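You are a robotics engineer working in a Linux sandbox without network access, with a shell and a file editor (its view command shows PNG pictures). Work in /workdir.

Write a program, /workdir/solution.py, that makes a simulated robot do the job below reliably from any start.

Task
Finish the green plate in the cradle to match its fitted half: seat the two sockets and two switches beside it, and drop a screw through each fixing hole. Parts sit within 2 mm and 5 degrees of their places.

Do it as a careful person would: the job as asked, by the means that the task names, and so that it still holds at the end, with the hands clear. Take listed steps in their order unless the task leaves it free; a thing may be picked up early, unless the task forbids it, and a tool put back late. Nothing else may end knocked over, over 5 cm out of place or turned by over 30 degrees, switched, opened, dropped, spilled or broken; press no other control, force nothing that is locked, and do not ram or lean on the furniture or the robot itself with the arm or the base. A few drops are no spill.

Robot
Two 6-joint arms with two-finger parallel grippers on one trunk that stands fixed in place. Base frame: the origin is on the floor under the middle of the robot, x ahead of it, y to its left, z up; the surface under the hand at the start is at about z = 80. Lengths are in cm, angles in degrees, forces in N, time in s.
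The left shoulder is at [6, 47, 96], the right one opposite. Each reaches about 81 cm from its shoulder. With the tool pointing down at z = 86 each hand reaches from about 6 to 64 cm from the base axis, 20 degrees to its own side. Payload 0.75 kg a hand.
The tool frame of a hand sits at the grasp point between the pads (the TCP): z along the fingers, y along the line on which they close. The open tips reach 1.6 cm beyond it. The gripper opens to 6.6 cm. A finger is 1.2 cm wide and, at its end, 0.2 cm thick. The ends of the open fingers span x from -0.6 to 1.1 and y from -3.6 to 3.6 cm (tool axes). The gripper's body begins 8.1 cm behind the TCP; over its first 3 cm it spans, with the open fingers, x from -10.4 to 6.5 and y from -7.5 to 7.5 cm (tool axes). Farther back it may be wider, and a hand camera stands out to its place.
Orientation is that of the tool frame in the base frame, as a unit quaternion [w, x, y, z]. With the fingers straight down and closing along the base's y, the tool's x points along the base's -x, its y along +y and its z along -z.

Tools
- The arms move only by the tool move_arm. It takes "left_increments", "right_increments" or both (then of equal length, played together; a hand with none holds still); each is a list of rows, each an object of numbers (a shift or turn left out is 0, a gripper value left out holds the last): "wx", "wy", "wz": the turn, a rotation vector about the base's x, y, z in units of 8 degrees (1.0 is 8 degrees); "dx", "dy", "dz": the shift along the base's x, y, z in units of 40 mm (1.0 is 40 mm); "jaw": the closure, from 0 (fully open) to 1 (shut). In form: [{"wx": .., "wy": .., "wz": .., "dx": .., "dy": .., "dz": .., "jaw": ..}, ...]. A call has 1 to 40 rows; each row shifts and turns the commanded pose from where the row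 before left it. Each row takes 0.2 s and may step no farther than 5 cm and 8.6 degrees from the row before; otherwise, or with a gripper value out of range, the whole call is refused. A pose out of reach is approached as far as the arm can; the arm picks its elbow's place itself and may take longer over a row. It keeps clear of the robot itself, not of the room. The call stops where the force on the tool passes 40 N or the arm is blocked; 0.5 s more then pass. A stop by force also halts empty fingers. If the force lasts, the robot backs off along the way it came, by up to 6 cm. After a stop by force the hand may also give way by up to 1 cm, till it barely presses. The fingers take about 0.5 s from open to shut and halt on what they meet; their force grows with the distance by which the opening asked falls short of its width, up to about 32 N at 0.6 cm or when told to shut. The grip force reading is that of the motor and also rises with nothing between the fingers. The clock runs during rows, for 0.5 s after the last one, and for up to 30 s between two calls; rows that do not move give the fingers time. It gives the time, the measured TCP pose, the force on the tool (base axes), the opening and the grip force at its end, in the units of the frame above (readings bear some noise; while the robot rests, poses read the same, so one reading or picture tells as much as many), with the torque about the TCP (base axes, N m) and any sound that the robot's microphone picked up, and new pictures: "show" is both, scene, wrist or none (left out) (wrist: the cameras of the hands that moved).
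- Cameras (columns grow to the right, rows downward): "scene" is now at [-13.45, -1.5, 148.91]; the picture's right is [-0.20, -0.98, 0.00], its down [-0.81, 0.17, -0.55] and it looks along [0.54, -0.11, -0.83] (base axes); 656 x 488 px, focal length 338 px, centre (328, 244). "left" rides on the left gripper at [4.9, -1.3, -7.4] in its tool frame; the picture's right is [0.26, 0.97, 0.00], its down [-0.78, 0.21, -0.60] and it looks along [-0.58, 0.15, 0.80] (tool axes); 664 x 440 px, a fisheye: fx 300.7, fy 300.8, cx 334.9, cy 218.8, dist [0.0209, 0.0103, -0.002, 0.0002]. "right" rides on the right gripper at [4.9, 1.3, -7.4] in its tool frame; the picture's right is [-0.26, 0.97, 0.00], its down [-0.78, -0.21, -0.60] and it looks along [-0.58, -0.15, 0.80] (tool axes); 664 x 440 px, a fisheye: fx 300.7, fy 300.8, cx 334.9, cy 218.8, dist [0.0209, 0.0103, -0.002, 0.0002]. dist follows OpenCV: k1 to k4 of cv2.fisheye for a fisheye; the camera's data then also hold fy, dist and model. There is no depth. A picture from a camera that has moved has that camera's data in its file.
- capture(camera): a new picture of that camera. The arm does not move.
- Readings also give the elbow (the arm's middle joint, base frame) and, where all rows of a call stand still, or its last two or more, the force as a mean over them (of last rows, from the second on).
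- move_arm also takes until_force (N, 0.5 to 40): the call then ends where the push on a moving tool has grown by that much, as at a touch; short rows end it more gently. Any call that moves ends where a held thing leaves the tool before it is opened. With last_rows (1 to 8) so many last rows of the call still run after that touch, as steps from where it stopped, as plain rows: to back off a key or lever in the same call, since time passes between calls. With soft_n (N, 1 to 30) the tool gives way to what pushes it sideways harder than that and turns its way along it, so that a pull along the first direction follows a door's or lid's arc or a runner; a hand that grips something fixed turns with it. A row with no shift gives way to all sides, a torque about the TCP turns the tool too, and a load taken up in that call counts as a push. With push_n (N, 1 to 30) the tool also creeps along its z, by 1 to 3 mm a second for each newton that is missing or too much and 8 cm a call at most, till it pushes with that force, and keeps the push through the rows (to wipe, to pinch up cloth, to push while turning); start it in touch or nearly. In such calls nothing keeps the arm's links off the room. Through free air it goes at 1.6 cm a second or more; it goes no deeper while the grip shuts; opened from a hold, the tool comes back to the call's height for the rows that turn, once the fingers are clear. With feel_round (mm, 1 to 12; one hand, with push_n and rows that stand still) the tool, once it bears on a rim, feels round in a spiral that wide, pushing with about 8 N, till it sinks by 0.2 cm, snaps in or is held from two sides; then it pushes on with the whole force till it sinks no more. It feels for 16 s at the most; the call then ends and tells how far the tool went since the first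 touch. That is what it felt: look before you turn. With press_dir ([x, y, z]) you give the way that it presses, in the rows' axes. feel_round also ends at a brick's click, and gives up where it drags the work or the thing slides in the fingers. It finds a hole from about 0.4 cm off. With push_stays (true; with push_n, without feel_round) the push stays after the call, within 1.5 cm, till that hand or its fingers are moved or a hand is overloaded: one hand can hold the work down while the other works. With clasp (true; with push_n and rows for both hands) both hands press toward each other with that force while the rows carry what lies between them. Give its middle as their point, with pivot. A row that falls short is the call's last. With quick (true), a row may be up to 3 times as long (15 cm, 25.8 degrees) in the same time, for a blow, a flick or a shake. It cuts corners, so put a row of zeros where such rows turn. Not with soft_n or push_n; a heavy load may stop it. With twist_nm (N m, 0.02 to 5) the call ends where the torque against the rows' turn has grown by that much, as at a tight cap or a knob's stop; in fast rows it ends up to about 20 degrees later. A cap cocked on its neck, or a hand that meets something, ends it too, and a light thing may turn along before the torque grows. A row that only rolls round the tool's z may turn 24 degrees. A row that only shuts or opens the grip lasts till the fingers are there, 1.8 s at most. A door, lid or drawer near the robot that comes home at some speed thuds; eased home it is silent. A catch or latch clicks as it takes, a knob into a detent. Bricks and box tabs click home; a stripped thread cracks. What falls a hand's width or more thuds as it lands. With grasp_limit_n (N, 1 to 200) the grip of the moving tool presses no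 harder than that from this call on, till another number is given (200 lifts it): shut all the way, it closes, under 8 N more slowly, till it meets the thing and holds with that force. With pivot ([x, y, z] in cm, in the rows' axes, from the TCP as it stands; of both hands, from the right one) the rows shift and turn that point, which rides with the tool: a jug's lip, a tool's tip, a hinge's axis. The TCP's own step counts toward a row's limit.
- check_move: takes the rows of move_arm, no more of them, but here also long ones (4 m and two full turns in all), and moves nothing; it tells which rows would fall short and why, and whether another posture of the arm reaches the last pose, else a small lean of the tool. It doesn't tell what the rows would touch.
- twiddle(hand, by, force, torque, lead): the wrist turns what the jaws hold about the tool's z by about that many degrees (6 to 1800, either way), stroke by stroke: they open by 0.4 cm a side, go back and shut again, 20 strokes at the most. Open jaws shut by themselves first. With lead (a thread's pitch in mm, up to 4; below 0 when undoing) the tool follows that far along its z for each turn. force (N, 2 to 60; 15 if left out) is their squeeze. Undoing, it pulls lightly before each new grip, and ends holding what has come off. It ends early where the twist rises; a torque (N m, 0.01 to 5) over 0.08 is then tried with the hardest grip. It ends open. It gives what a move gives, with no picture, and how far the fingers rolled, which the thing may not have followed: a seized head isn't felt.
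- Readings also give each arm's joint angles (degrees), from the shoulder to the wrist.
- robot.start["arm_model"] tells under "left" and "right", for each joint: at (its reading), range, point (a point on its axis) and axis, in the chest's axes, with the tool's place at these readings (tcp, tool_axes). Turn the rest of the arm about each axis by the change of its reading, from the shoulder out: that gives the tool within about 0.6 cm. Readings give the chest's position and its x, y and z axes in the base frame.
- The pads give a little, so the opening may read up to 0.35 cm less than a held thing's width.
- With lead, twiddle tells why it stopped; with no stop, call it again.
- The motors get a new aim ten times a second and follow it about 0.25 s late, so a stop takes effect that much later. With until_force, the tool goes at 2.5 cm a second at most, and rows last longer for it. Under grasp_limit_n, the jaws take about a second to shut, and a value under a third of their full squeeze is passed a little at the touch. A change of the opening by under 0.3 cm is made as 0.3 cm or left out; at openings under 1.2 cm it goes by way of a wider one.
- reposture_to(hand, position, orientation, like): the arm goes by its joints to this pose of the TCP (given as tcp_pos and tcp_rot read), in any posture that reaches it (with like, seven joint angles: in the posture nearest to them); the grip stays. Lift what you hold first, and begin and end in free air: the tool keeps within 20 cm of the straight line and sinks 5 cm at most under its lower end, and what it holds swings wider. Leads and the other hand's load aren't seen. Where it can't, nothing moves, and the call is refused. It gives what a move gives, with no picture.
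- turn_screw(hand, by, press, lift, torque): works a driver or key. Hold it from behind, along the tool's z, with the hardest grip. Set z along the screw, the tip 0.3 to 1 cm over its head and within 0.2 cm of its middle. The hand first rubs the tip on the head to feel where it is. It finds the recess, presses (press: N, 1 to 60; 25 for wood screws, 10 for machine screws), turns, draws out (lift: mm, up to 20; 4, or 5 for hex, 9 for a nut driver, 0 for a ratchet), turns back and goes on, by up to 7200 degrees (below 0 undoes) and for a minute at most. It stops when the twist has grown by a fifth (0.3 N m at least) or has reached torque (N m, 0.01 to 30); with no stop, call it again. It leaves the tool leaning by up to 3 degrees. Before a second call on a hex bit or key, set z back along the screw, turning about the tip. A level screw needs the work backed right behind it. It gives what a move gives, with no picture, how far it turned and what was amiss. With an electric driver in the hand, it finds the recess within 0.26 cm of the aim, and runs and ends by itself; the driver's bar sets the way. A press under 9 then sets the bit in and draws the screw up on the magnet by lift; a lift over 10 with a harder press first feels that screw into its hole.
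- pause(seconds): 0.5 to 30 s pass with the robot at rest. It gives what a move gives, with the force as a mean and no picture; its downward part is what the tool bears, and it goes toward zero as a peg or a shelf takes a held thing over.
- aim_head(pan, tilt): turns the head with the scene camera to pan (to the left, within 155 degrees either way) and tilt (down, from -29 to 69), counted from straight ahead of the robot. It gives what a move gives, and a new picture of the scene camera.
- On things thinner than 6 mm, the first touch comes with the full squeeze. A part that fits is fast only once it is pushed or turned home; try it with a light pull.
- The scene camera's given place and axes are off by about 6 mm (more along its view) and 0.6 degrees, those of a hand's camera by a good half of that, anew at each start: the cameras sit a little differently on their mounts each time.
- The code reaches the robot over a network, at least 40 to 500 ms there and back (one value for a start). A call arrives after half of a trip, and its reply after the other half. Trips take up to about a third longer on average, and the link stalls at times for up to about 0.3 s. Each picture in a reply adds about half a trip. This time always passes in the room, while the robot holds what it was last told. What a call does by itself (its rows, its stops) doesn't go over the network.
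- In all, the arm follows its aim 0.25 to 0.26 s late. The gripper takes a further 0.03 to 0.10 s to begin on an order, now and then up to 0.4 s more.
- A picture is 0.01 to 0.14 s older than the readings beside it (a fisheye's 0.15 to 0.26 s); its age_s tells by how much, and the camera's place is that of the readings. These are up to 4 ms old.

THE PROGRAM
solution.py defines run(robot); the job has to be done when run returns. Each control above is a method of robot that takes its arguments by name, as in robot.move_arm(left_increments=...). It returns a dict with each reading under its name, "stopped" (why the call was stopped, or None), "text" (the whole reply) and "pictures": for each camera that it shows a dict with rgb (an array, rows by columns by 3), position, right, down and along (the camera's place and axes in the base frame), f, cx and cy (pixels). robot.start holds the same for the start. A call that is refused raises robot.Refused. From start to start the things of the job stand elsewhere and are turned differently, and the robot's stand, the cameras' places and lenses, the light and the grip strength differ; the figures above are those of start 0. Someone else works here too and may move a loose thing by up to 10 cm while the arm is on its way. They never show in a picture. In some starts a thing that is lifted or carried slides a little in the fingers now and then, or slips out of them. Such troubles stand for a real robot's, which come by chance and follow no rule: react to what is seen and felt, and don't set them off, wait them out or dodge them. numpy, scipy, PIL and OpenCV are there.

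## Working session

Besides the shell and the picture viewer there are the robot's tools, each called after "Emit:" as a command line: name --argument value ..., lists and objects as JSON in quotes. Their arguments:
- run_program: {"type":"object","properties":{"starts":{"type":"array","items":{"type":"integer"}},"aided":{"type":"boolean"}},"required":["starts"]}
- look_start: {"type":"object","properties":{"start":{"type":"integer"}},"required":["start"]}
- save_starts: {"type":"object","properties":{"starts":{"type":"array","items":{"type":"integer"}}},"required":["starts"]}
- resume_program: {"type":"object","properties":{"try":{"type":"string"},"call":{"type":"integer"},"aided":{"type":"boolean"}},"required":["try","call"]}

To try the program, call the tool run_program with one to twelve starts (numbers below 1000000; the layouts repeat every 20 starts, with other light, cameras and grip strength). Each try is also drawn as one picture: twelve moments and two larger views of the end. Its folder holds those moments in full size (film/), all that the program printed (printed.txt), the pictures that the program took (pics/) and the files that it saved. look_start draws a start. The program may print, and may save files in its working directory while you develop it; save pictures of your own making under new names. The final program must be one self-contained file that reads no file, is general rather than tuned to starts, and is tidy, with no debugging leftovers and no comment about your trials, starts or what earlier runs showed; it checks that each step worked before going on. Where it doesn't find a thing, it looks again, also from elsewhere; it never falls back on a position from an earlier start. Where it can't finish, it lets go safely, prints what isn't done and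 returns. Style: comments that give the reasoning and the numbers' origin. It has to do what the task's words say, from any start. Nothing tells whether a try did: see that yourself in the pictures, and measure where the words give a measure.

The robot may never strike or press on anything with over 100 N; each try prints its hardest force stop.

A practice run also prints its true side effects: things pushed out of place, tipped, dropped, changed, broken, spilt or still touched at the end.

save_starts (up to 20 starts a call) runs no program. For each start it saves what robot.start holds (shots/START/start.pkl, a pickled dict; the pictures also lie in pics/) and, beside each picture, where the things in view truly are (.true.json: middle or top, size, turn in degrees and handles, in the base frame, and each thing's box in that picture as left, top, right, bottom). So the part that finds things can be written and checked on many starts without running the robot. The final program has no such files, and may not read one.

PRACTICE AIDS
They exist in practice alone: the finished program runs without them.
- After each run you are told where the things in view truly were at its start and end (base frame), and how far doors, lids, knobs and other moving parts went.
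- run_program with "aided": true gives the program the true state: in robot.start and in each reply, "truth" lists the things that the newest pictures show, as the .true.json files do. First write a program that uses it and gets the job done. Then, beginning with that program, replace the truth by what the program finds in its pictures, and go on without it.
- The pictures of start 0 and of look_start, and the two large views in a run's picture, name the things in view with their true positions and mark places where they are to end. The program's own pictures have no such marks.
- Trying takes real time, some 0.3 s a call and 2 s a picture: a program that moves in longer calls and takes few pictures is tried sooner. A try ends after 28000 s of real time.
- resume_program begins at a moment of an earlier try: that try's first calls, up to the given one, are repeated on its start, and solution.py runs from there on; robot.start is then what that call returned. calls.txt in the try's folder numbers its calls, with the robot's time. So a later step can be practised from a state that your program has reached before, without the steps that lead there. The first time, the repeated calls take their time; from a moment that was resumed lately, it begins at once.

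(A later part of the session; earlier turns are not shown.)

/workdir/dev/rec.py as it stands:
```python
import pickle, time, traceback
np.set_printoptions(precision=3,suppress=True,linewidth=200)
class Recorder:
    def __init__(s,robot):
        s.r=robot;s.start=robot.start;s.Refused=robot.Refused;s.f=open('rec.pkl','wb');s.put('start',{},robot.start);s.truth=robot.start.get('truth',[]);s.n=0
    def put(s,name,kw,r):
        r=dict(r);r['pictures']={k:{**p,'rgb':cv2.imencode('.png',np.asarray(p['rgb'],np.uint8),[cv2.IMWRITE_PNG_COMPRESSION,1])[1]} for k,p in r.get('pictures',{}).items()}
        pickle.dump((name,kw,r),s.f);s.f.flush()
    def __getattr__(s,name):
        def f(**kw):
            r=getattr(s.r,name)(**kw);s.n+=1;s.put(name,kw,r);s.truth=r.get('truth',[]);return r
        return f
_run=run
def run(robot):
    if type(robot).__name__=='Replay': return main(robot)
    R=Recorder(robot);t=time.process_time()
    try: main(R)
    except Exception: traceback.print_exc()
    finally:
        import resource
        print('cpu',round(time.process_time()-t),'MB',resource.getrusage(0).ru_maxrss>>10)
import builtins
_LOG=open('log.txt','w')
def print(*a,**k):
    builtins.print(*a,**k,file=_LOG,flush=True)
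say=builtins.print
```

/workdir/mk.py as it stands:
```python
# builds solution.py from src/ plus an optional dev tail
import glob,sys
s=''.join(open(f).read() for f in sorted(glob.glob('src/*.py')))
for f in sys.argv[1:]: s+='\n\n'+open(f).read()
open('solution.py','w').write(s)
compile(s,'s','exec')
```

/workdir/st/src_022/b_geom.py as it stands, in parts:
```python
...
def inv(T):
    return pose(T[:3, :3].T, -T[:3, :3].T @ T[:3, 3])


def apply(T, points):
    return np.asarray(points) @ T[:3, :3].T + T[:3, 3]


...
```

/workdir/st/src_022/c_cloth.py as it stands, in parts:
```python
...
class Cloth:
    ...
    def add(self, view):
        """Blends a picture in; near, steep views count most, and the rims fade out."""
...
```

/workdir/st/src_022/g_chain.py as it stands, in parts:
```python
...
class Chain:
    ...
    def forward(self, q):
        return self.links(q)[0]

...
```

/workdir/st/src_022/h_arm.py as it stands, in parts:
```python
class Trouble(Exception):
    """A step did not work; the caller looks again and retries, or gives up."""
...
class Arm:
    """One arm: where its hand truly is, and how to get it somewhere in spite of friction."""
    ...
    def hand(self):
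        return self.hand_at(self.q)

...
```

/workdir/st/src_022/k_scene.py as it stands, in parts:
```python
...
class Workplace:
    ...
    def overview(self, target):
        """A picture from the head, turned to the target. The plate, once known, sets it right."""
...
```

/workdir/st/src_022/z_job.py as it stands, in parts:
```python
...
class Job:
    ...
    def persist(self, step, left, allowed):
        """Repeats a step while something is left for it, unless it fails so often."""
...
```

```bash
cd /workdir && cat src/m_parts.py | tail -n +191
```

```text
            line = sign * part.T[:3, axis]
            slope = 90 - angle(line, Z)
            lean = slope - np.clip(slope, -askew, askew)
            R = turn(Z, bearing(line) - 90) @ turn(X, lean) @ aimed(0, tilt)
            T = pose(R, apply(part.T, part.box.mean(0) if axis == 2 else -FLANGE / 2 * Z) + depth * R[:, 2])
            T[2, 3] += max(TABLE + 0.12 - apply(T, fingers)[:, 2].min(), 0)
            cost = (2 * max(angle(R[:, 2], -part.T[:3, 2]) - 32, 0) + 0.5 * angle(R[:, 2], -Z) + askew
                    + (0, 10, 200)[axis] - 30 * depth)
            for arm in (place.right, place.left) if abs(lean) < 45 else ():
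                if np.linalg.norm(apply(T, -21.5 * Z) - arm.chain.shoulder) < 61:
                    options.append((cost + 10 * (arm is not self.nearer_arm(T[:3, 3])), arm, T, line))
        for cost, arm, T, line in sorted(options, key=lambda option: option[0]):
            path = [T @ pose(None, -back * Z) for back in (4.5, 2, 0)]
            if (min(place.clearance(one, opening) for one in path for opening in (arm.WIDE, PART_LENGTH)) > 0.1
                    and all(arm.posture(one) is not None for one in path + [shifted(T, 4 * Z)])):
                break
        else:
            self.lost = None                 # another part may be in the way, and goes first
            raise Trouble(f"no arm can take the {part.kind}")
        print("rescue", arm.side, round(cost), "lean", round(angle(T[:3, 2], -Z)), (inv(part.T) @ T)[:3, 1:].T.round(2).tolist())  #DEV
        place.cover(arm, part.T[:3, 3])
        place.make_way(arm)
        arm.travel(path[0], place.HIGH)
        place.look(arm)
        arm.settle(path[0], (0.3, 0.2, 0.4), Z, 3)
        arm.line(T, pace=0.5, free=False)
        arm.line(T, pace=0.5, free=False)
        arm.grip(0, grasp_limit_n=200)
        print("  gripped", arm.opening, apply(inv(T), arm.hand[:3, 3]).round(2))  #DEV
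        if arm.opening < 0.3:
            raise Trouble(f"the fingers missed the {part.kind}")
        squared = nudged(part.T, np.r_[0, 0, 0, np.cross(line, T[:3, 1])])
        part.held, arm.holds = inv(arm.hand) @ squared, part
        self.lift(arm, part, 3.0)
        return arm

    def check_hold(self, arm, part):
        """Measures how the part sits in the fingers now.

        A part that slides goes down by its weight. That much is taken from the picture, which
        is good to 0.3 mm across the line of sight and 1.5 mm along it; any other change
        leaves the pose unsure.
        """
        close = self.place.look(arm)
        close.T = arm.mount
        if arm.opening < 0.2:
            raise Trouble(f"the {part.kind} has slipped out")
        seen = fit_held(close, part.kind, part.held) if part.sure else None
        if seen is None:
            part.sure = False
            return
        change, down = between(part.held, seen), -part.held[:3, 2]
        sight = unit((seen[:3, 3] - close.eye) * (1, 0, 1))
        weight = np.diag([1, 0, 1]) / 0.03 ** 2 + np.outer(sight, sight) * (0.15 ** -2 - 0.03 ** -2)
        slide = down @ weight @ change[:3] / (down @ weight @ down + 0.2 ** -2)
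        rest = change[:3] - slide * down
        part.sure &= rest @ weight @ rest < 12 and abs(change[4]) < np.radians(8)
        print("  hold", part.sure, (change * [1, 1, 1, 57, 57, 57]).round(2), "slide", round(slide, 2), "rest", round(rest @ weight @ rest, 1))  #DEV
        part.held = shifted(part.held, slide * down + rest - sight * (sight @ rest)) if part.sure else seen

    def set_down(self, arm, part):
        """Sets the part on a free spot, as upright as the hand can lean, for the right hand to take anew."""
        place, upright = self.place, part.held[:3, :3].T

        def rested(hand):
            points = np.vstack([apply(part.held, part.corners), hand_points(arm.WIDE)[0]])
            return shifted(hand, (TABLE - apply(hand, points)[:, 2].min()) * Z)
        shortfalls = sorted({max(angle(upright[:, 2], -Z) - lean, 0) for lean in (52, 46, 38, 28, 14)})
        spots = place.free_spots(part, arm)[:40]
        for short, swing, spot in itertools.product(shortfalls, (0, 45, -45, 90, -90, 180), spots):
            R = turn(np.cross(upright[:, 2], -Z) + 1e-9, short) @ upright
            hand = rested(pose(turn(Z, bearing(spot - arm.chain.shoulder) + swing + 90 - bearing(R[:, 1])) @ R, spot))
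            if place.clearance(hand, arm.WIDE) > 0.1 and all(arm.posture(shifted(hand, up * Z)) is not None for up in (0, 5)):
                break
        else:
            raise Trouble(f"the {part.kind} cannot be set down")
        print("  stage", spot.round(1), swing, "short", round(short))  #DEV
        arm.travel(shifted(hand, 1.5 * Z), PLATE_TOP + 2 + max(hand[2, 3] - TABLE, 1.2 if part.stands else 3.5))
        self.check_hold(arm, part)
        arm.settle(shifted(rested(hand), 0.5 * Z), (0.5, 0.5, 0.2), Z, 2)
        arm.line(shifted(rested(hand), -0.1 * Z), pace=0.2, free=False)
        arm.release(arm.WIDE)
        self.lost, self.tried = None if part.sure else spot, []

    def seat(self, arm, part):
        """Lowers the part into its slot: the terminals first, which have room, then the body,
        which has 1 mm a side. A body that meets the plate stops 1 cm over its seat; one that
        goes in gets on till the fingertips meet the plate, and drops the rest when let go.
        Tells whether it went in."""
        place = self.place
        slot, seats = self.seats(part.kind)
        turned = 0 if part.kind == "socket" else int((seats[0] @ inv(part.held))[:3, 0] @ place.plate[:3, 1] > 0)

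        def over(height):
            return shifted(self.seats(part.kind)[1][turned], height * Z) @ inv(part.held)

        def offset():
            return apply(inv(self.seats(part.kind)[1][0]), (arm.hand @ part.held)[:3, 3])
        arm.travel(over(3.0), PLATE_TOP + 3.5)
        for _ in range(4):
            self.check_hold(arm, part)
            if not part.sure:
                return False
            arm.settle(over(2.0), (0.12, 0.15, 0.25), 0.6 * Z)
            arm.settle(over(1.35), (0.07, 0.07, 0.15), 0.4 * Z)
            lowest = PLATE_TOP + 0.05 - apply(over(0), hand_points(arm.opening)[0])[:, 2].min()
            for height in (0.65, lowest):
                arm.line(over(max(height, lowest, 0.1)), pace=0.15, free=False)
                print("  down", offset().round(2), round(lowest, 2))  #DEV
                if offset()[2] > 0.9:
                    break
            if offset()[2] < 0.7:
                arm.release(arm.WIDE)
                return True
            arm.line(shifted(arm.hand, (2.8 - offset()[2]) * Z), pace=0.5, free=False)
        return False

    def is_seated(self, view, slot):
        """Whether a picture shows the slot's part in its place: the task allows 2 mm and 5 degrees."""
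        kind, y = slot
        seat = self.place.plate @ pose(None, (0, y, FLANGE))
        T, share, count = fit_part(view, kind, seat, stiffness((0.1, 0.1, 0.02), 1), (6, 3, 2))
        off = between(seat, T)
        print("  seated", (off * [1, 1, 1, 57, 57, 57]).round(2), round(share, 2), count)  #DEV
        right_way = kind == "switch" or np.median(darkness(view, apply(T, np.multiply(SOCKET_HOLES, (1, 1, 0))))) > 0.3
        return right_way and share > 0.55 and count > 40 and np.abs(off * [1, 1, 1, 2.3, 2.3, 2.3]).max() < 0.2

    def review(self):
        """Looks at the plate after a mishap: it may have shifted in the cradle, and a part may sit after all."""
        place = self.place
        views = place.plate_views()
        bare = [copy.copy(view) for view in views if view.located]
        for view in bare:
            view.free = view.free * ~grown(cv2.erode(view.pale, disc(2)) > 0.5, 8)
        if bare:
            place.fit_plate(bare, (6, 3, 2))
        place.empty[:] = [slot for slot in place.empty if not any(self.is_seated(view, slot) for view in views)]

    def step(self):
        """Takes one part, and seats it or brings it to where it can be taken better.
        One that has twice not been got as a standing part is then taken as a tumbled one."""
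        place = self.place
        if self.lost is not None and box_distance(self.lost, place.plate, CRADLE) < 8:
            self.review()
        if not place.empty:
            return
        part = self.next_part()
        self.lost = part.T[:3, 3]
        self.tried.append(self.lost)
        choice = self.choose_grasp(part, (place.right, place.left)) if part.stands and self.tries(part) % 3 else None
        if choice is None:
            self.set_down(self.rescue(part), part)
        elif not (self.pick(part, *choice) and self.seat(choice[0], part)):
            self.set_down(choice[0], part)
        else:
            slot, (seat, _) = self.seats(part.kind)
            self.lost = seat[:3, 3]
            if not self.is_seated(place.look(place.right), slot):
                raise Trouble(f"the {part.kind} does not sit in its slot")
            place.empty.remove(slot)
            self.lost = None
```

```bash
cd /workdir && cat > dev/t_drop.py <<'EOF'
# after t_full.py: lets parts fall on the way, and skips the screws
_send=Arm.send;_RNG=None;_DROPPED=set()
def _dropping(self,commands,**o):
    global _RNG
    if _RNG is None: _RNG=np.random.default_rng(int(abs(self.robot.start['pictures']['scene']['rgb'].astype(int).sum())))
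    key=len(J.place.empty) if 'J' in globals() else None
    if isinstance(self.holds,Part) and len(commands)>16 and key not in _DROPPED and np.linalg.norm((self.chain.forward(commands[-1])-self.chain.forward(commands[0]))[:2,3])>5:
        _DROPPED.add(key)
        P=np.array([self.chain.forward(q)[:3,3] for q in commands]);s=np.r_[0,np.cumsum(np.linalg.norm(np.diff(P,axis=0),axis=1))]
        k=min(int(np.searchsorted(s,s[-1]*_RNG.uniform(.15,.95)))+2,len(commands),36)
        real=self.robot
        class Opener:
            def move_arm(_,**kw):
                rows=kw[self.side+'_increments'];rows=rows[:-3]+[dict(r,jaw=0.) for r in rows[-3:]]
                return real.move_arm(**{self.side+'_increments':rows})
        self.robot=Opener()
        try: _send(self,commands[:k])
        finally: self.robot=real
        _send(self,[self.command]*4)
        J.place.overview(self.hand[:3,3]-5*Z)
        t=min([t for t in real.truth if self.holds.kind in t['name'] and t['name'] in('piano switch','six amp socket')] or [None],key=lambda t:t and np.linalg.norm(t['centre']-self.hand[:3,3]))
        raise Trouble(f"DROP {self.holds.kind} {t and (apply(inv(J.place.plate),t['centre']).round(1),t['tilt'])}")
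    _send(self,commands,**o)
Arm.send=_dropping
def _do(self):
    self.persist(self.survey, lambda: not self.surveyed, 3)
    self.persist(self.parts.step, lambda: self.place.empty, 14)
Job.do=_do
EOF
python3 mk.py dev/rec.py dev/t_full.py dev/t_drop.py
```

```text
(no output)
```

Emit:
run_program --starts '[100,101,102,103,114,116,118,104]' --aided true

```text
start 100: the program ran to its end; ended at 846 s after 356 calls; force stops 0; side effects: none; picture: runs/023_start100/film.png
truly, at the start (base frame, cm): six amp socket middle [53.3, -0.4, 81.0], turned 172.0 degrees; fixing screw middle [23.8, -28.4, 80.9], turned 98.0 degrees; fixing screw middle [22.2, -32.7, 80.9], turned -166.0 degrees; piano switch middle [37.0, 12.4, 81.2], turned -2.0 degrees; fixing screw middle [27.6, -41.4, 80.9], turned -108.0 degrees; piano switch middle [51.3, 19.0, 81.2], turned -112.0 degrees; fixing screw middle [36.3, -32.3, 81.7], turned -90.0 degrees; fixing screw middle [36.2, -28.8, 80.9], turned -12.0 degrees; six amp socket middle [27.0, 9.4, 81.0], turned -108.0 degrees; half-fitted plate middle [37.8, -10.0, 82.4], turned -90.0 degrees; cover plate middle [56.8, -28.4, 80.1], turned 164.0 degrees
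truly, at the end (base frame, cm): six amp socket middle [37.8, -21.6, 82.3], turned -89.0 degrees; piano switch middle [37.8, -15.8, 82.5], turned -90.0 degrees; piano switch middle [37.8, -18.0, 82.5], turned -90.0 degrees; fixing screw middle [36.3, -32.3, 81.7], turned -90.0 degrees; fixing screw middle [36.2, -28.8, 80.9], turned -12.0 degrees; six amp socket middle [37.8, -12.3, 82.3], turned -90.0 degrees; half-fitted plate middle [37.8, -10.0, 82.4], turned -90.0 degrees; cover plate middle [56.8, -28.4, 80.1], turned 164.0 degrees; upturned back box middle [75.1, 2.3, 82.3], turned -143.0 degrees; fan regulator knob middle [79.5, -4.7, 86.4], turned to 0.0 degrees (shut 0.0, open 240.0); fan regulator board middle [79.5, -4.7, 82.7], turned -143.0 degrees; cover plate middle [73.5, -33.2, 84.7], turned -127.0 degrees; narrow varnished back box middle [73.5, -33.2, 82.3], turned -127.0 degrees; red fan regulator board second rocker middle [82.6, -2.4, 85.4], turned to -8.0 degrees (shut -8.0, open 8.0); red fan regulator board first rocker middle [84.5, -1.0, 85.4], turned to -8.0 degrees (shut -8.0, open 8.0)
truly, parts that move: fan regulator knob turns from 0 (shut) to 240 (open) degrees: 0 at the start, 0 to 0 on the way, 0 at the end; red fan regulator board second rocker turns from -8 (shut) to 8 (open) degrees: -8 at the start, -8 to -8 on the way, -8 at the end; red fan regulator board first rocker turns from -8 (shut) to 8 (open) degrees: -8 at the start, -8 to -8 on the way, -8 at the end
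47 DROP socket (array([-12.2,  18.5,  -1.8]), 0)
132 DROP socket (array([-12.1,  15.4,  -1.8]), 0)
194 DROP socket (array([-6.2,  1.8, -1.2]), 21)
287 DROP switch (array([ 7.8, 23.1, -1.6]), 0)
VERDICT (8, [(2.3, -2.33, []), (-2.3, -2.33, [])])

start 101: the program ran to its end; ended at 1122 s after 399 calls; force stops 0; side effects: none; picture: runs/023_start101/film.png
truly, at the start (base frame, cm): six amp socket middle [55.8, 3.3, 81.0], turned -116.0 degrees; fixing screw middle [31.6, -38.4, 80.8], turned 172.0 degrees; fixing screw middle [29.1, -42.0, 80.9], turned 72.0 degrees; piano switch middle [24.7, 18.3, 81.2], turned -94.0 degrees; fixing screw middle [23.7, -46.0, 80.9], turned 114.0 degrees; fixing screw middle [29.2, -36.5, 80.9], turned -85.0 degrees; piano switch middle [39.8, 10.5, 81.2], turned 72.0 degrees; six amp socket middle [27.3, 8.7, 81.0], turned 172.0 degrees; half-fitted plate middle [37.8, -15.0, 82.4], turned -90.0 degrees; cover plate middle [56.8, -33.4, 80.1], turned 164.0 degrees
truly, at the end (base frame, cm): six amp socket middle [37.8, -26.7, 82.3], turned -91.0 degrees; piano switch middle [37.9, -23.1, 82.5], turned -89.0 degrees; piano switch middle [37.9, -20.9, 82.5], turned 90.0 degrees; fixing screw middle [36.3, -37.3, 81.7], turned -90.0 degrees; fixing screw middle [36.3, -40.1, 81.7], turned -90.0 degrees; six amp socket middle [37.8, -17.4, 82.3], turned -90.0 degrees; fixing screw middle [39.8, -44.6, 80.2], turned 105.0 degrees; half-fitted plate middle [37.8, -15.0, 82.4], turned -90.0 degrees; cover plate middle [56.8, -33.4, 80.1], turned 164.0 degrees; upturned back box middle [75.1, -2.6, 82.3], turned -143.0 degrees; fan regulator knob middle [79.5, -9.7, 86.4], turned to 0.0 degrees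 (shut 0.0, open 240.0); cover plate middle [73.5, -38.2, 84.7], turned -127.0 degrees; fan regulator board middle [79.5, -9.7, 82.7], turned -143.0 degrees; narrow varnished back box middle [73.5, -38.2, 82.3], turned -127.0 degrees; red fan regulator board second rocker middle [82.6, -7.3, 85.4], turned to -8.0 degrees (shut -8.0, open 8.0); red fan regulator board first rocker middle [84.5, -6.0, 85.4], turned to -8.0 degrees (shut -8.0, open 8.0)
truly, parts that move: fan regulator knob turns from 0 (shut) to 240 (open) degrees: 0 at the start, 0 to 0 on the way, 0 at the end; red fan regulator board second rocker turns from -8 (shut) to 8 (open) degrees: -8 at the start, -8 to -8 on the way, -8 at the end; red fan regulator board first rocker turns from -8 (shut) to 8 (open) degrees: -8 at the start, -8 to -8 on the way, -8 at the end; blue switchboard second rocker turns from -8 (shut) to 8 (open) degrees: -8 at the start, -8 to -8 on the way, -8 at the end
49 DROP socket None
130 the switch has moved
154 DROP switch (array([ 3.5, 31.8, -1.6]), 0)
225 DROP switch (array([-4. , 23.6, -1.9]), 70)
312 DROP socket (array([16.8, 18.5, -1.8]), 0)
334 the fingers missed the socket
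VERDICT (8, [(2.3, -2.33, []), (-2.3, -2.33, [])])

start 102: the program ran to its end; ended at 1122 s after 423 calls; force stops 0; side effects: none; picture: runs/023_start102/film.png
truly, at the start (base frame, cm): six amp socket middle [36.2, 5.6, 81.0], turned -54.0 degrees; fixing screw middle [23.8, -37.0, 80.9], turned 25.0 degrees; piano switch middle [30.9, 20.6, 81.2], turned -67.0 degrees; piano switch middle [34.0, 14.1, 81.2], turned 3.0 degrees; six amp socket middle [26.4, 8.3, 81.0], turned 28.0 degrees; half-fitted plate middle [37.8, -20.0, 82.4], turned -90.0 degrees
truly, at the end (base frame, cm): six amp socket middle [37.8, -31.7, 82.3], turned -90.0 degrees; fixing screw middle [23.8, -37.0, 80.9], turned 25.0 degrees; fixing screw middle [40.6, -48.0, 80.2], turned -101.0 degrees; piano switch middle [37.8, -28.2, 82.5], turned -90.0 degrees; fixing screw middle [34.8, -38.6, 80.9], turned 76.0 degrees; fixing screw middle [29.3, -43.1, 80.9], turned 51.0 degrees; piano switch middle [37.8, -25.9, 82.5], turned 90.0 degrees; fixing screw middle [41.7, -43.6, 80.2], turned 118.0 degrees; fixing screw middle [36.3, -45.1, 81.7], turned -90.0 degrees; six amp socket middle [37.8, -22.4, 82.3], turned -89.0 degrees; fixing screw middle [36.3, -47.9, 81.7], turned -90.0 degrees; half-fitted plate middle [37.8, -20.0, 82.4], turned -90.0 degrees; cover plate middle [56.8, -38.4, 80.1], turned 164.0 degrees; upturned back box middle [75.1, -7.7, 82.3], turned -143.0 degrees; fan regulator knob middle [79.5, -14.7, 86.4], turned to 0.0 degrees (shut 0.0, open 240.0); fan regulator board middle [79.5, -14.7, 82.7], turned -143.0 degrees
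truly, parts that move: fan regulator knob turns from 0 (shut) to 240 (open) degrees: 0 at the start, 0 to 0 on the way, 0 at the end; red fan regulator board second rocker turns from -8 (shut) to 8 (open) degrees: -8 at the start, -8 to -8 on the way, -8 at the end
49 DROP socket (array([-3.6, 22.1, -1.5]), 10)
74 the socket has moved
105 the socket has moved
196 DROP socket (array([-3.5, 27.7, -1. ]), 65)
278 DROP switch (array([-2.9, 29.2, -1.9]), 70)
357 DROP switch (array([ 2.7, 28.7, -1.9]), 70)
VERDICT (8, [(2.3, -2.33, []), (-2.3, -2.33, [])])

start 103: the program ran to its end; ended at 2298 s after 857 calls; force stops 0; side effects: none; picture: runs/023_start103/film.png
truly, at the start (base frame, cm): six amp socket middle [65.1, -10.7, 81.0], turned -55.0 degrees; piano switch middle [38.6, 5.7, 81.2], turned 29.0 degrees; piano switch middle [46.7, 9.6, 81.2], turned 167.0 degrees; six amp socket middle [46.6, -1.6, 81.0], turned -100.0 degrees; half-fitted plate middle [47.8, -25.0, 82.4], turned -90.0 degrees
truly, at the end (base frame, cm): six amp socket middle [47.9, -36.7, 82.3], turned -90.0 degrees; fixing screw middle [39.0, -52.6, 80.9], turned -162.0 degrees; piano switch middle [47.4, -17.7, 84.8], turned -115.0 degrees; fixing screw middle [50.7, -55.6, 80.9], turned 40.0 degrees; fixing screw middle [50.9, -48.7, 80.9], turned 53.0 degrees; piano switch middle [47.9, -30.9, 82.5], turned 89.0 degrees; fixing screw middle [48.3, -47.1, 80.9], turned -113.0 degrees; fixing screw middle [46.3, -50.1, 81.7], turned -90.0 degrees; six amp socket middle [47.9, -27.4, 82.3], turned -90.0 degrees; fixing screw middle [56.4, -54.7, 80.9], turned -150.0 degrees; half-fitted plate middle [47.8, -25.0, 82.4], turned -90.0 degrees; cover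 plate middle [66.8, -43.4, 80.1], turned 164.0 degrees; upturned back box middle [85.1, -12.7, 82.3], turned -143.0 degrees; fan regulator knob middle [89.5, -19.7, 86.4], turned to 0.0 degrees (shut 0.0, open 240.0); cover plate middle [83.5, -48.2, 84.7], turned -127.0 degrees; narrow varnished back box middle [83.5, -48.2, 82.3], turned -127.0 degrees
truly, parts that move: fan regulator knob turns from 0 (shut) to 240 (open) degrees: 0 at the start, 0 to 0 on the way, 0 at the end; red fan regulator board second rocker turns from -8 (shut) to 8 (open) degrees: -8 at the start, -8 to -8 on the way, -8 at the end; blue switchboard second rocker turns from -8 (shut) to 8 (open) degrees: -8 at the start, -8 to -8 on the way, -8 at the end; red fan regulator board first rocker turns from -8 (shut) to 8 (open) degrees: -8 at the start, -8 to -8 on the way, -8 at the end; red switchboard second rocker turns from -8 (shut) to 8 (open) degrees: 8 at the start, 8 to 8 on the way, 8 at the end; blue switchboard first rocker turns from -8 (shut) to 8 (open) degrees: -8 at the start, -8 to -8 on the way, -8 at the end
49 DROP socket (array([1.9, 1.3, 1.6]), 0)
145 DROP switch (array([-5.7,  1.8, -1.9]), 70)
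226 DROP socket (array([12.1, 16.5, -1. ]), 65)
350 DROP switch (array([ 0.3, -6. , -0.4]), 0)
443 no loose part is in view
487 no loose part is in view
531 no loose part is in view
573 no loose part is in view
625 no loose part is in view
669 no loose part is in view
711 no loose part is in view
757 no loose part is in view
805 no loose part is in view
851 no loose part is in view
gave up 851 no loose part is in view
VERDICT (9, [(2.3, -2.33, []), (-2.3, -2.33, [])])

start 114: the program ran to its end; ended at 1007 s after 407 calls; force stops 0; side effects: none; picture: runs/023_start114/film.png
truly, at the start (base frame, cm): six amp socket middle [43.9, 16.9, 81.0], turned -85.0 degrees; fixing screw middle [33.6, -22.8, 80.9], turned -18.0 degrees; fixing screw middle [30.7, -24.5, 80.9], turned 89.0 degrees; piano switch middle [31.5, 26.8, 81.2], turned -116.0 degrees; fixing screw middle [35.5, -37.9, 80.2], turned 156.0 degrees; fixing screw middle [35.5, -41.1, 80.2], turned 78.0 degrees; piano switch middle [51.3, 22.7, 81.2], turned -20.0 degrees; fixing screw middle [43.3, -35.9, 80.9], turned -139.0 degrees; fixing screw middle [42.0, -30.3, 80.9], turned -60.0 degrees; six amp socket middle [33.5, 15.8, 81.0], turned -74.0 degrees; fixing screw middle [41.0, -43.1, 80.9], turned 124.0 degrees; fixing screw middle [48.9, -34.7, 80.9], turned -130.0 degrees; two-socket carton middle [67.2, -79.0, 81.5], turned -126.0 degrees; four-switch carton middle [63.7, -83.7, 81.5], turned 54.0 degrees; two-socket carton middle [60.3, -88.5, 81.5], turned -126.0 degrees; torn carton middle [71.6, -80.7, 83.2], turned -80.0 degrees
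truly, at the end (base frame, cm): six amp socket middle [42.8, -21.6, 82.3], turned -90.0 degrees; piano switch middle [42.8, -15.8, 82.5], turned 90.0 degrees; fixing screw middle [35.5, -37.9, 80.2], turned 156.0 degrees; piano switch middle [42.7, -18.1, 82.5], turned -90.0 degrees; fixing screw middle [43.3, -35.9, 80.9], turned -139.0 degrees; fixing screw middle [42.0, -30.3, 80.9], turned -60.0 degrees; six amp socket middle [42.7, -12.4, 82.3], turned -90.0 degrees; fixing screw middle [48.9, -34.7, 80.9], turned -130.0 degrees; half-fitted plate middle [42.8, -10.0, 82.4], turned -90.0 degrees; cover plate middle [61.8, -28.4, 80.1], turned 164.0 degrees; upturned back box middle [80.1, 2.4, 82.3], turned -143.0 degrees; fan regulator knob middle [84.5, -4.7, 86.4], turned to 0.0 degrees (shut 0.0, open 240.0); cover plate middle [78.5, -33.2, 84.7], turned -127.0 degrees; fan regulator board middle [84.5, -4.7, 82.7], turned -143.0 degrees; narrow varnished back box middle [78.5, -33.2, 82.3], turned -127.0 degrees; red fan regulator board second rocker middle [87.6, -2.3, 85.4], turned to -8.0 degrees (shut -8.0, open 8.0)
truly, parts that move: fan regulator knob turns from 0 (shut) to 240 (open) degrees: 0 at the start, 0 to 0 on the way, 0 at the end; red fan regulator board second rocker turns from -8 (shut) to 8 (open) degrees: -8 at the start, -8 to -8 on the way, -8 at the end; red fan regulator board first rocker turns from -8 (shut) to 8 (open) degrees: -8 at the start, -8 to -8 on the way, -8 at the end
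51 DROP socket (array([-8.8, 15.4, -1.8]), 0)
130 DROP socket (array([ 1. , 25.9, -1.8]), 0)
210 DROP switch (array([-7.5, 22.8, -1.9]), 70)
260 the switch is not where it was seen
318 DROP switch (array([-2.1, 22.5, -1.9]), 70)
VERDICT (8, [(2.3, -2.33, []), (-2.3, -2.33, [])])

start 116: the program ran to its end; ended at 1876 s after 675 calls; force stops 0; side effects: none; picture: runs/023_start116/film.png
truly, at the start (base frame, cm): six amp socket middle [33.7, 12.9, 81.0], turned 68.0 degrees; fixing screw middle [28.4, -25.0, 80.9], turned 2.0 degrees; fixing screw middle [33.3, -35.1, 81.7], turned -90.0 degrees; piano switch middle [27.6, 19.8, 81.2], turned -109.0 degrees; fixing screw middle [25.6, -39.1, 80.9], turned 81.0 degrees; fixing screw middle [26.7, -47.3, 80.9], turned -38.0 degrees; piano switch middle [44.7, 22.5, 81.2], turned -49.0 degrees; fixing screw middle [36.3, -32.3, 81.7], turned -90.0 degrees; six amp socket middle [26.5, 3.4, 81.0], turned 94.0 degrees; fixing screw middle [44.4, -30.5, 80.9], turned 175.0 degrees; fixing screw middle [40.1, -29.6, 80.9], turned -134.0 degrees; half-fitted plate middle [37.8, -10.0, 82.4], turned -90.0 degrees
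truly, at the end (base frame, cm): six amp socket middle [37.8, -1.6, 84.7], turned 4.0 degrees; fixing screw middle [28.4, -25.0, 80.9], turned 2.0 degrees; piano switch middle [37.8, -15.8, 82.5], turned -90.0 degrees; piano switch middle [37.8, -18.1, 82.5], turned -90.0 degrees; fixing screw middle [36.3, -32.3, 81.7], turned -90.0 degrees; fixing screw middle [43.5, -27.9, 80.9], turned -152.0 degrees; six amp socket middle [37.8, -12.3, 82.3], turned -90.0 degrees; fixing screw middle [44.4, -30.5, 80.9], turned 175.0 degrees; fixing screw middle [40.1, -29.6, 80.9], turned -134.0 degrees; half-fitted plate middle [37.8, -10.0, 82.4], turned -90.0 degrees; cover plate middle [56.8, -28.4, 80.1], turned 164.0 degrees; upturned back box middle [75.1, 2.3, 82.3], turned -143.0 degrees; fan regulator knob middle [79.5, -4.7, 86.4], turned to 0.0 degrees (shut 0.0, open 240.0); fan regulator board middle [79.5, -4.7, 82.7], turned -143.0 degrees; cover plate middle [73.5, -33.2, 84.7], turned -127.0 degrees; narrow varnished back box middle [73.5, -33.2, 82.3], turned -127.0 degrees
truly, parts that move: fan regulator knob turns from 0 (shut) to 240 (open) degrees: 0 at the start, 0 to 0 on the way, 0 at the end; red fan regulator board second rocker turns from -8 (shut) to 8 (open) degrees: -8 at the start, -8 to -8 on the way, -8 at the end; red fan regulator board first rocker turns from -8 (shut) to 8 (open) degrees: -8 at the start, -8 to -8 on the way, -8 at the end; blue switchboard second rocker turns from -8 (shut) to 8 (open) degrees: -8 at the start, -8 to -8 on the way, -8 at the end; blue switchboard first rocker turns from -8 (shut) to 8 (open) degrees: -8 at the start, -8 to -8 on the way, -8 at the end
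49 DROP socket (array([0.1, 0.1, 1.6]), 0)
137 DROP socket (array([0.6, 8.2, 1.9]), 0)
220 DROP switch (array([ 2.2, 22.4, -1.6]), 0)
325 no loose part is in view
354 no loose part is in view
385 no loose part is in view
416 no loose part is in view
447 no loose part is in view
478 no loose part is in view
525 no loose part is in view
556 no loose part is in view
597 no loose part is in view
630 no loose part is in view
669 no loose part is in view
gave up 669 no loose part is in view
VERDICT (9, [(2.3, -2.33, []), (-2.3, -2.33, [])])

start 118: the program ran to its end; ended at 943 s after 375 calls; force stops 0; side effects: none; picture: runs/023_start118/film.png
truly, at the start (base frame, cm): six amp socket middle [51.7, 10.0, 81.0], turned -131.0 degrees; fixing screw middle [25.9, -21.8, 80.2], turned 176.0 degrees; fixing screw middle [28.0, -34.3, 80.2], turned -29.0 degrees; piano switch middle [28.1, 23.3, 81.2], turned 45.0 degrees; fixing screw middle [31.1, -33.9, 80.9], turned -99.0 degrees; piano switch middle [40.0, 21.6, 81.2], turned -106.0 degrees; six amp socket middle [35.9, 12.7, 81.0], turned -137.0 degrees; fixing screw middle [33.6, -42.9, 81.8], turned 162.0 degrees; half-fitted plate middle [37.8, -15.0, 82.4], turned -90.0 degrees; cover plate middle [56.8, -33.4, 80.1], turned 164.0 degrees
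truly, at the end (base frame, cm): six amp socket middle [37.8, -26.7, 82.3], turned -90.0 degrees; fixing screw middle [25.9, -21.8, 80.2], turned 176.0 degrees; piano switch middle [37.8, -20.9, 82.5], turned -90.0 degrees; fixing screw middle [31.1, -33.9, 80.9], turned -99.0 degrees; piano switch middle [37.9, -23.2, 82.5], turned -90.0 degrees; fixing screw middle [43.4, -37.8, 80.9], turned 89.0 degrees; fixing screw middle [41.6, -41.2, 80.9], turned -8.0 degrees; six amp socket middle [37.8, -17.4, 82.3], turned -90.0 degrees; fixing screw middle [42.3, -43.7, 80.9], turned 122.0 degrees; half-fitted plate middle [37.8, -15.0, 82.4], turned -90.0 degrees; cover plate middle [56.8, -33.4, 80.1], turned 164.0 degrees; upturned back box middle [75.1, -2.6, 82.3], turned -143.0 degrees; fan regulator knob middle [79.5, -9.7, 86.4], turned to 0.0 degrees (shut 0.0, open 240.0); fan regulator board middle [79.5, -9.7, 82.7], turned -143.0 degrees; cover plate middle [73.5, -38.2, 84.7], turned -127.0 degrees; narrow varnished back box middle [73.5, -38.2, 82.3], turned -127.0 degrees
truly, parts that move: red fan regulator board second rocker turns from -8 (shut) to 8 (open) degrees: -8 at the start, -8 to -8 on the way, -8 at the end; fan regulator knob turns from 0 (shut) to 240 (open) degrees: 0 at the start, 0 to 0 on the way, 0 at the end; red fan regulator board first rocker turns from -8 (shut) to 8 (open) degrees: -8 at the start, -8 to -8 on the way, -8 at the end
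54 DROP socket (array([ 6.6,  5.4, -1.9]), 0)
114 DROP socket (array([-12.6,  14.1,  -1.8]), 0)
172 DROP switch (array([-13.9,  15.7,  -1.6]), 180)
282 DROP switch (array([ 0.9, 36.6, -1.6]), 0)
VERDICT (8, [(2.3, -2.33, []), (-2.3, -2.33, [])])

start 104: the program ran to its end; ended at 946 s after 395 calls; force stops 0; side effects: none; picture: runs/023_start104/film.png
truly, at the start (base frame, cm): six amp socket middle [52.1, 3.8, 81.0], turned 164.0 degrees; fixing screw middle [23.0, -37.1, 80.2], turned 66.0 degrees; piano switch middle [35.5, 8.5, 81.2], turned -47.0 degrees; piano switch middle [56.0, 16.7, 81.2], turned -7.0 degrees; fixing screw middle [44.3, -39.0, 80.9], turned 63.0 degrees; six amp socket middle [26.6, 0.4, 81.0], turned -24.0 degrees; half-fitted plate middle [37.8, -20.0, 82.4], turned -90.0 degrees
truly, at the end (base frame, cm): six amp socket middle [37.7, -31.7, 82.3], turned -90.0 degrees; fixing screw middle [33.3, -45.1, 81.7], turned -90.0 degrees; piano switch middle [37.7, -25.9, 82.5], turned -91.0 degrees; fixing screw middle [30.8, -37.9, 80.2], turned -79.0 degrees; fixing screw middle [42.4, -47.2, 80.9], turned 155.0 degrees; piano switch middle [37.7, -28.2, 82.5], turned -90.0 degrees; fixing screw middle [44.3, -39.0, 80.9], turned 63.0 degrees; six amp socket middle [37.7, -22.4, 82.3], turned -90.0 degrees; fixing screw middle [44.7, -49.2, 80.9], turned -2.0 degrees; half-fitted plate middle [37.8, -20.0, 82.4], turned -90.0 degrees; cover plate middle [56.8, -38.4, 80.1], turned 164.0 degrees; upturned back box middle [75.1, -7.7, 82.3], turned -143.0 degrees; fan regulator knob middle [79.5, -14.7, 86.4], turned to 0.0 degrees (shut 0.0, open 240.0); fan regulator board middle [79.5, -14.7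, 82.7], turned -143.0 degrees; cover plate middle [73.5, -43.2, 84.7], turned -127.0 degrees; narrow varnished back box middle [73.5, -43.2, 82.3], turned -127.0 degrees
truly, parts that move: fan regulator knob turns from 0 (shut) to 240 (open) degrees: 0 at the start, 0 to 0 on the way, 0 at the end; red fan regulator board second rocker turns from -8 (shut) to 8 (open) degrees: -8 at the start, -8 to -8 on the way, -8 at the end; red fan regulator board first rocker turns from -8 (shut) to 8 (open) degrees: -8 at the start, -8 to -8 on the way, -8 at the end
47 DROP socket (array([-1. ,  2.6,  1.5]), 0)
138 DROP switch (array([-2.5, 29.5, -1.6]), 0)
207 DROP socket (array([-3.9, 21.2, -1.8]), 0)
324 DROP switch (array([ 4.2, 26.6, -1.6]), 0)
VERDICT (8, [(2.3, -2.33, []), (-2.3, -2.33, [])])
```

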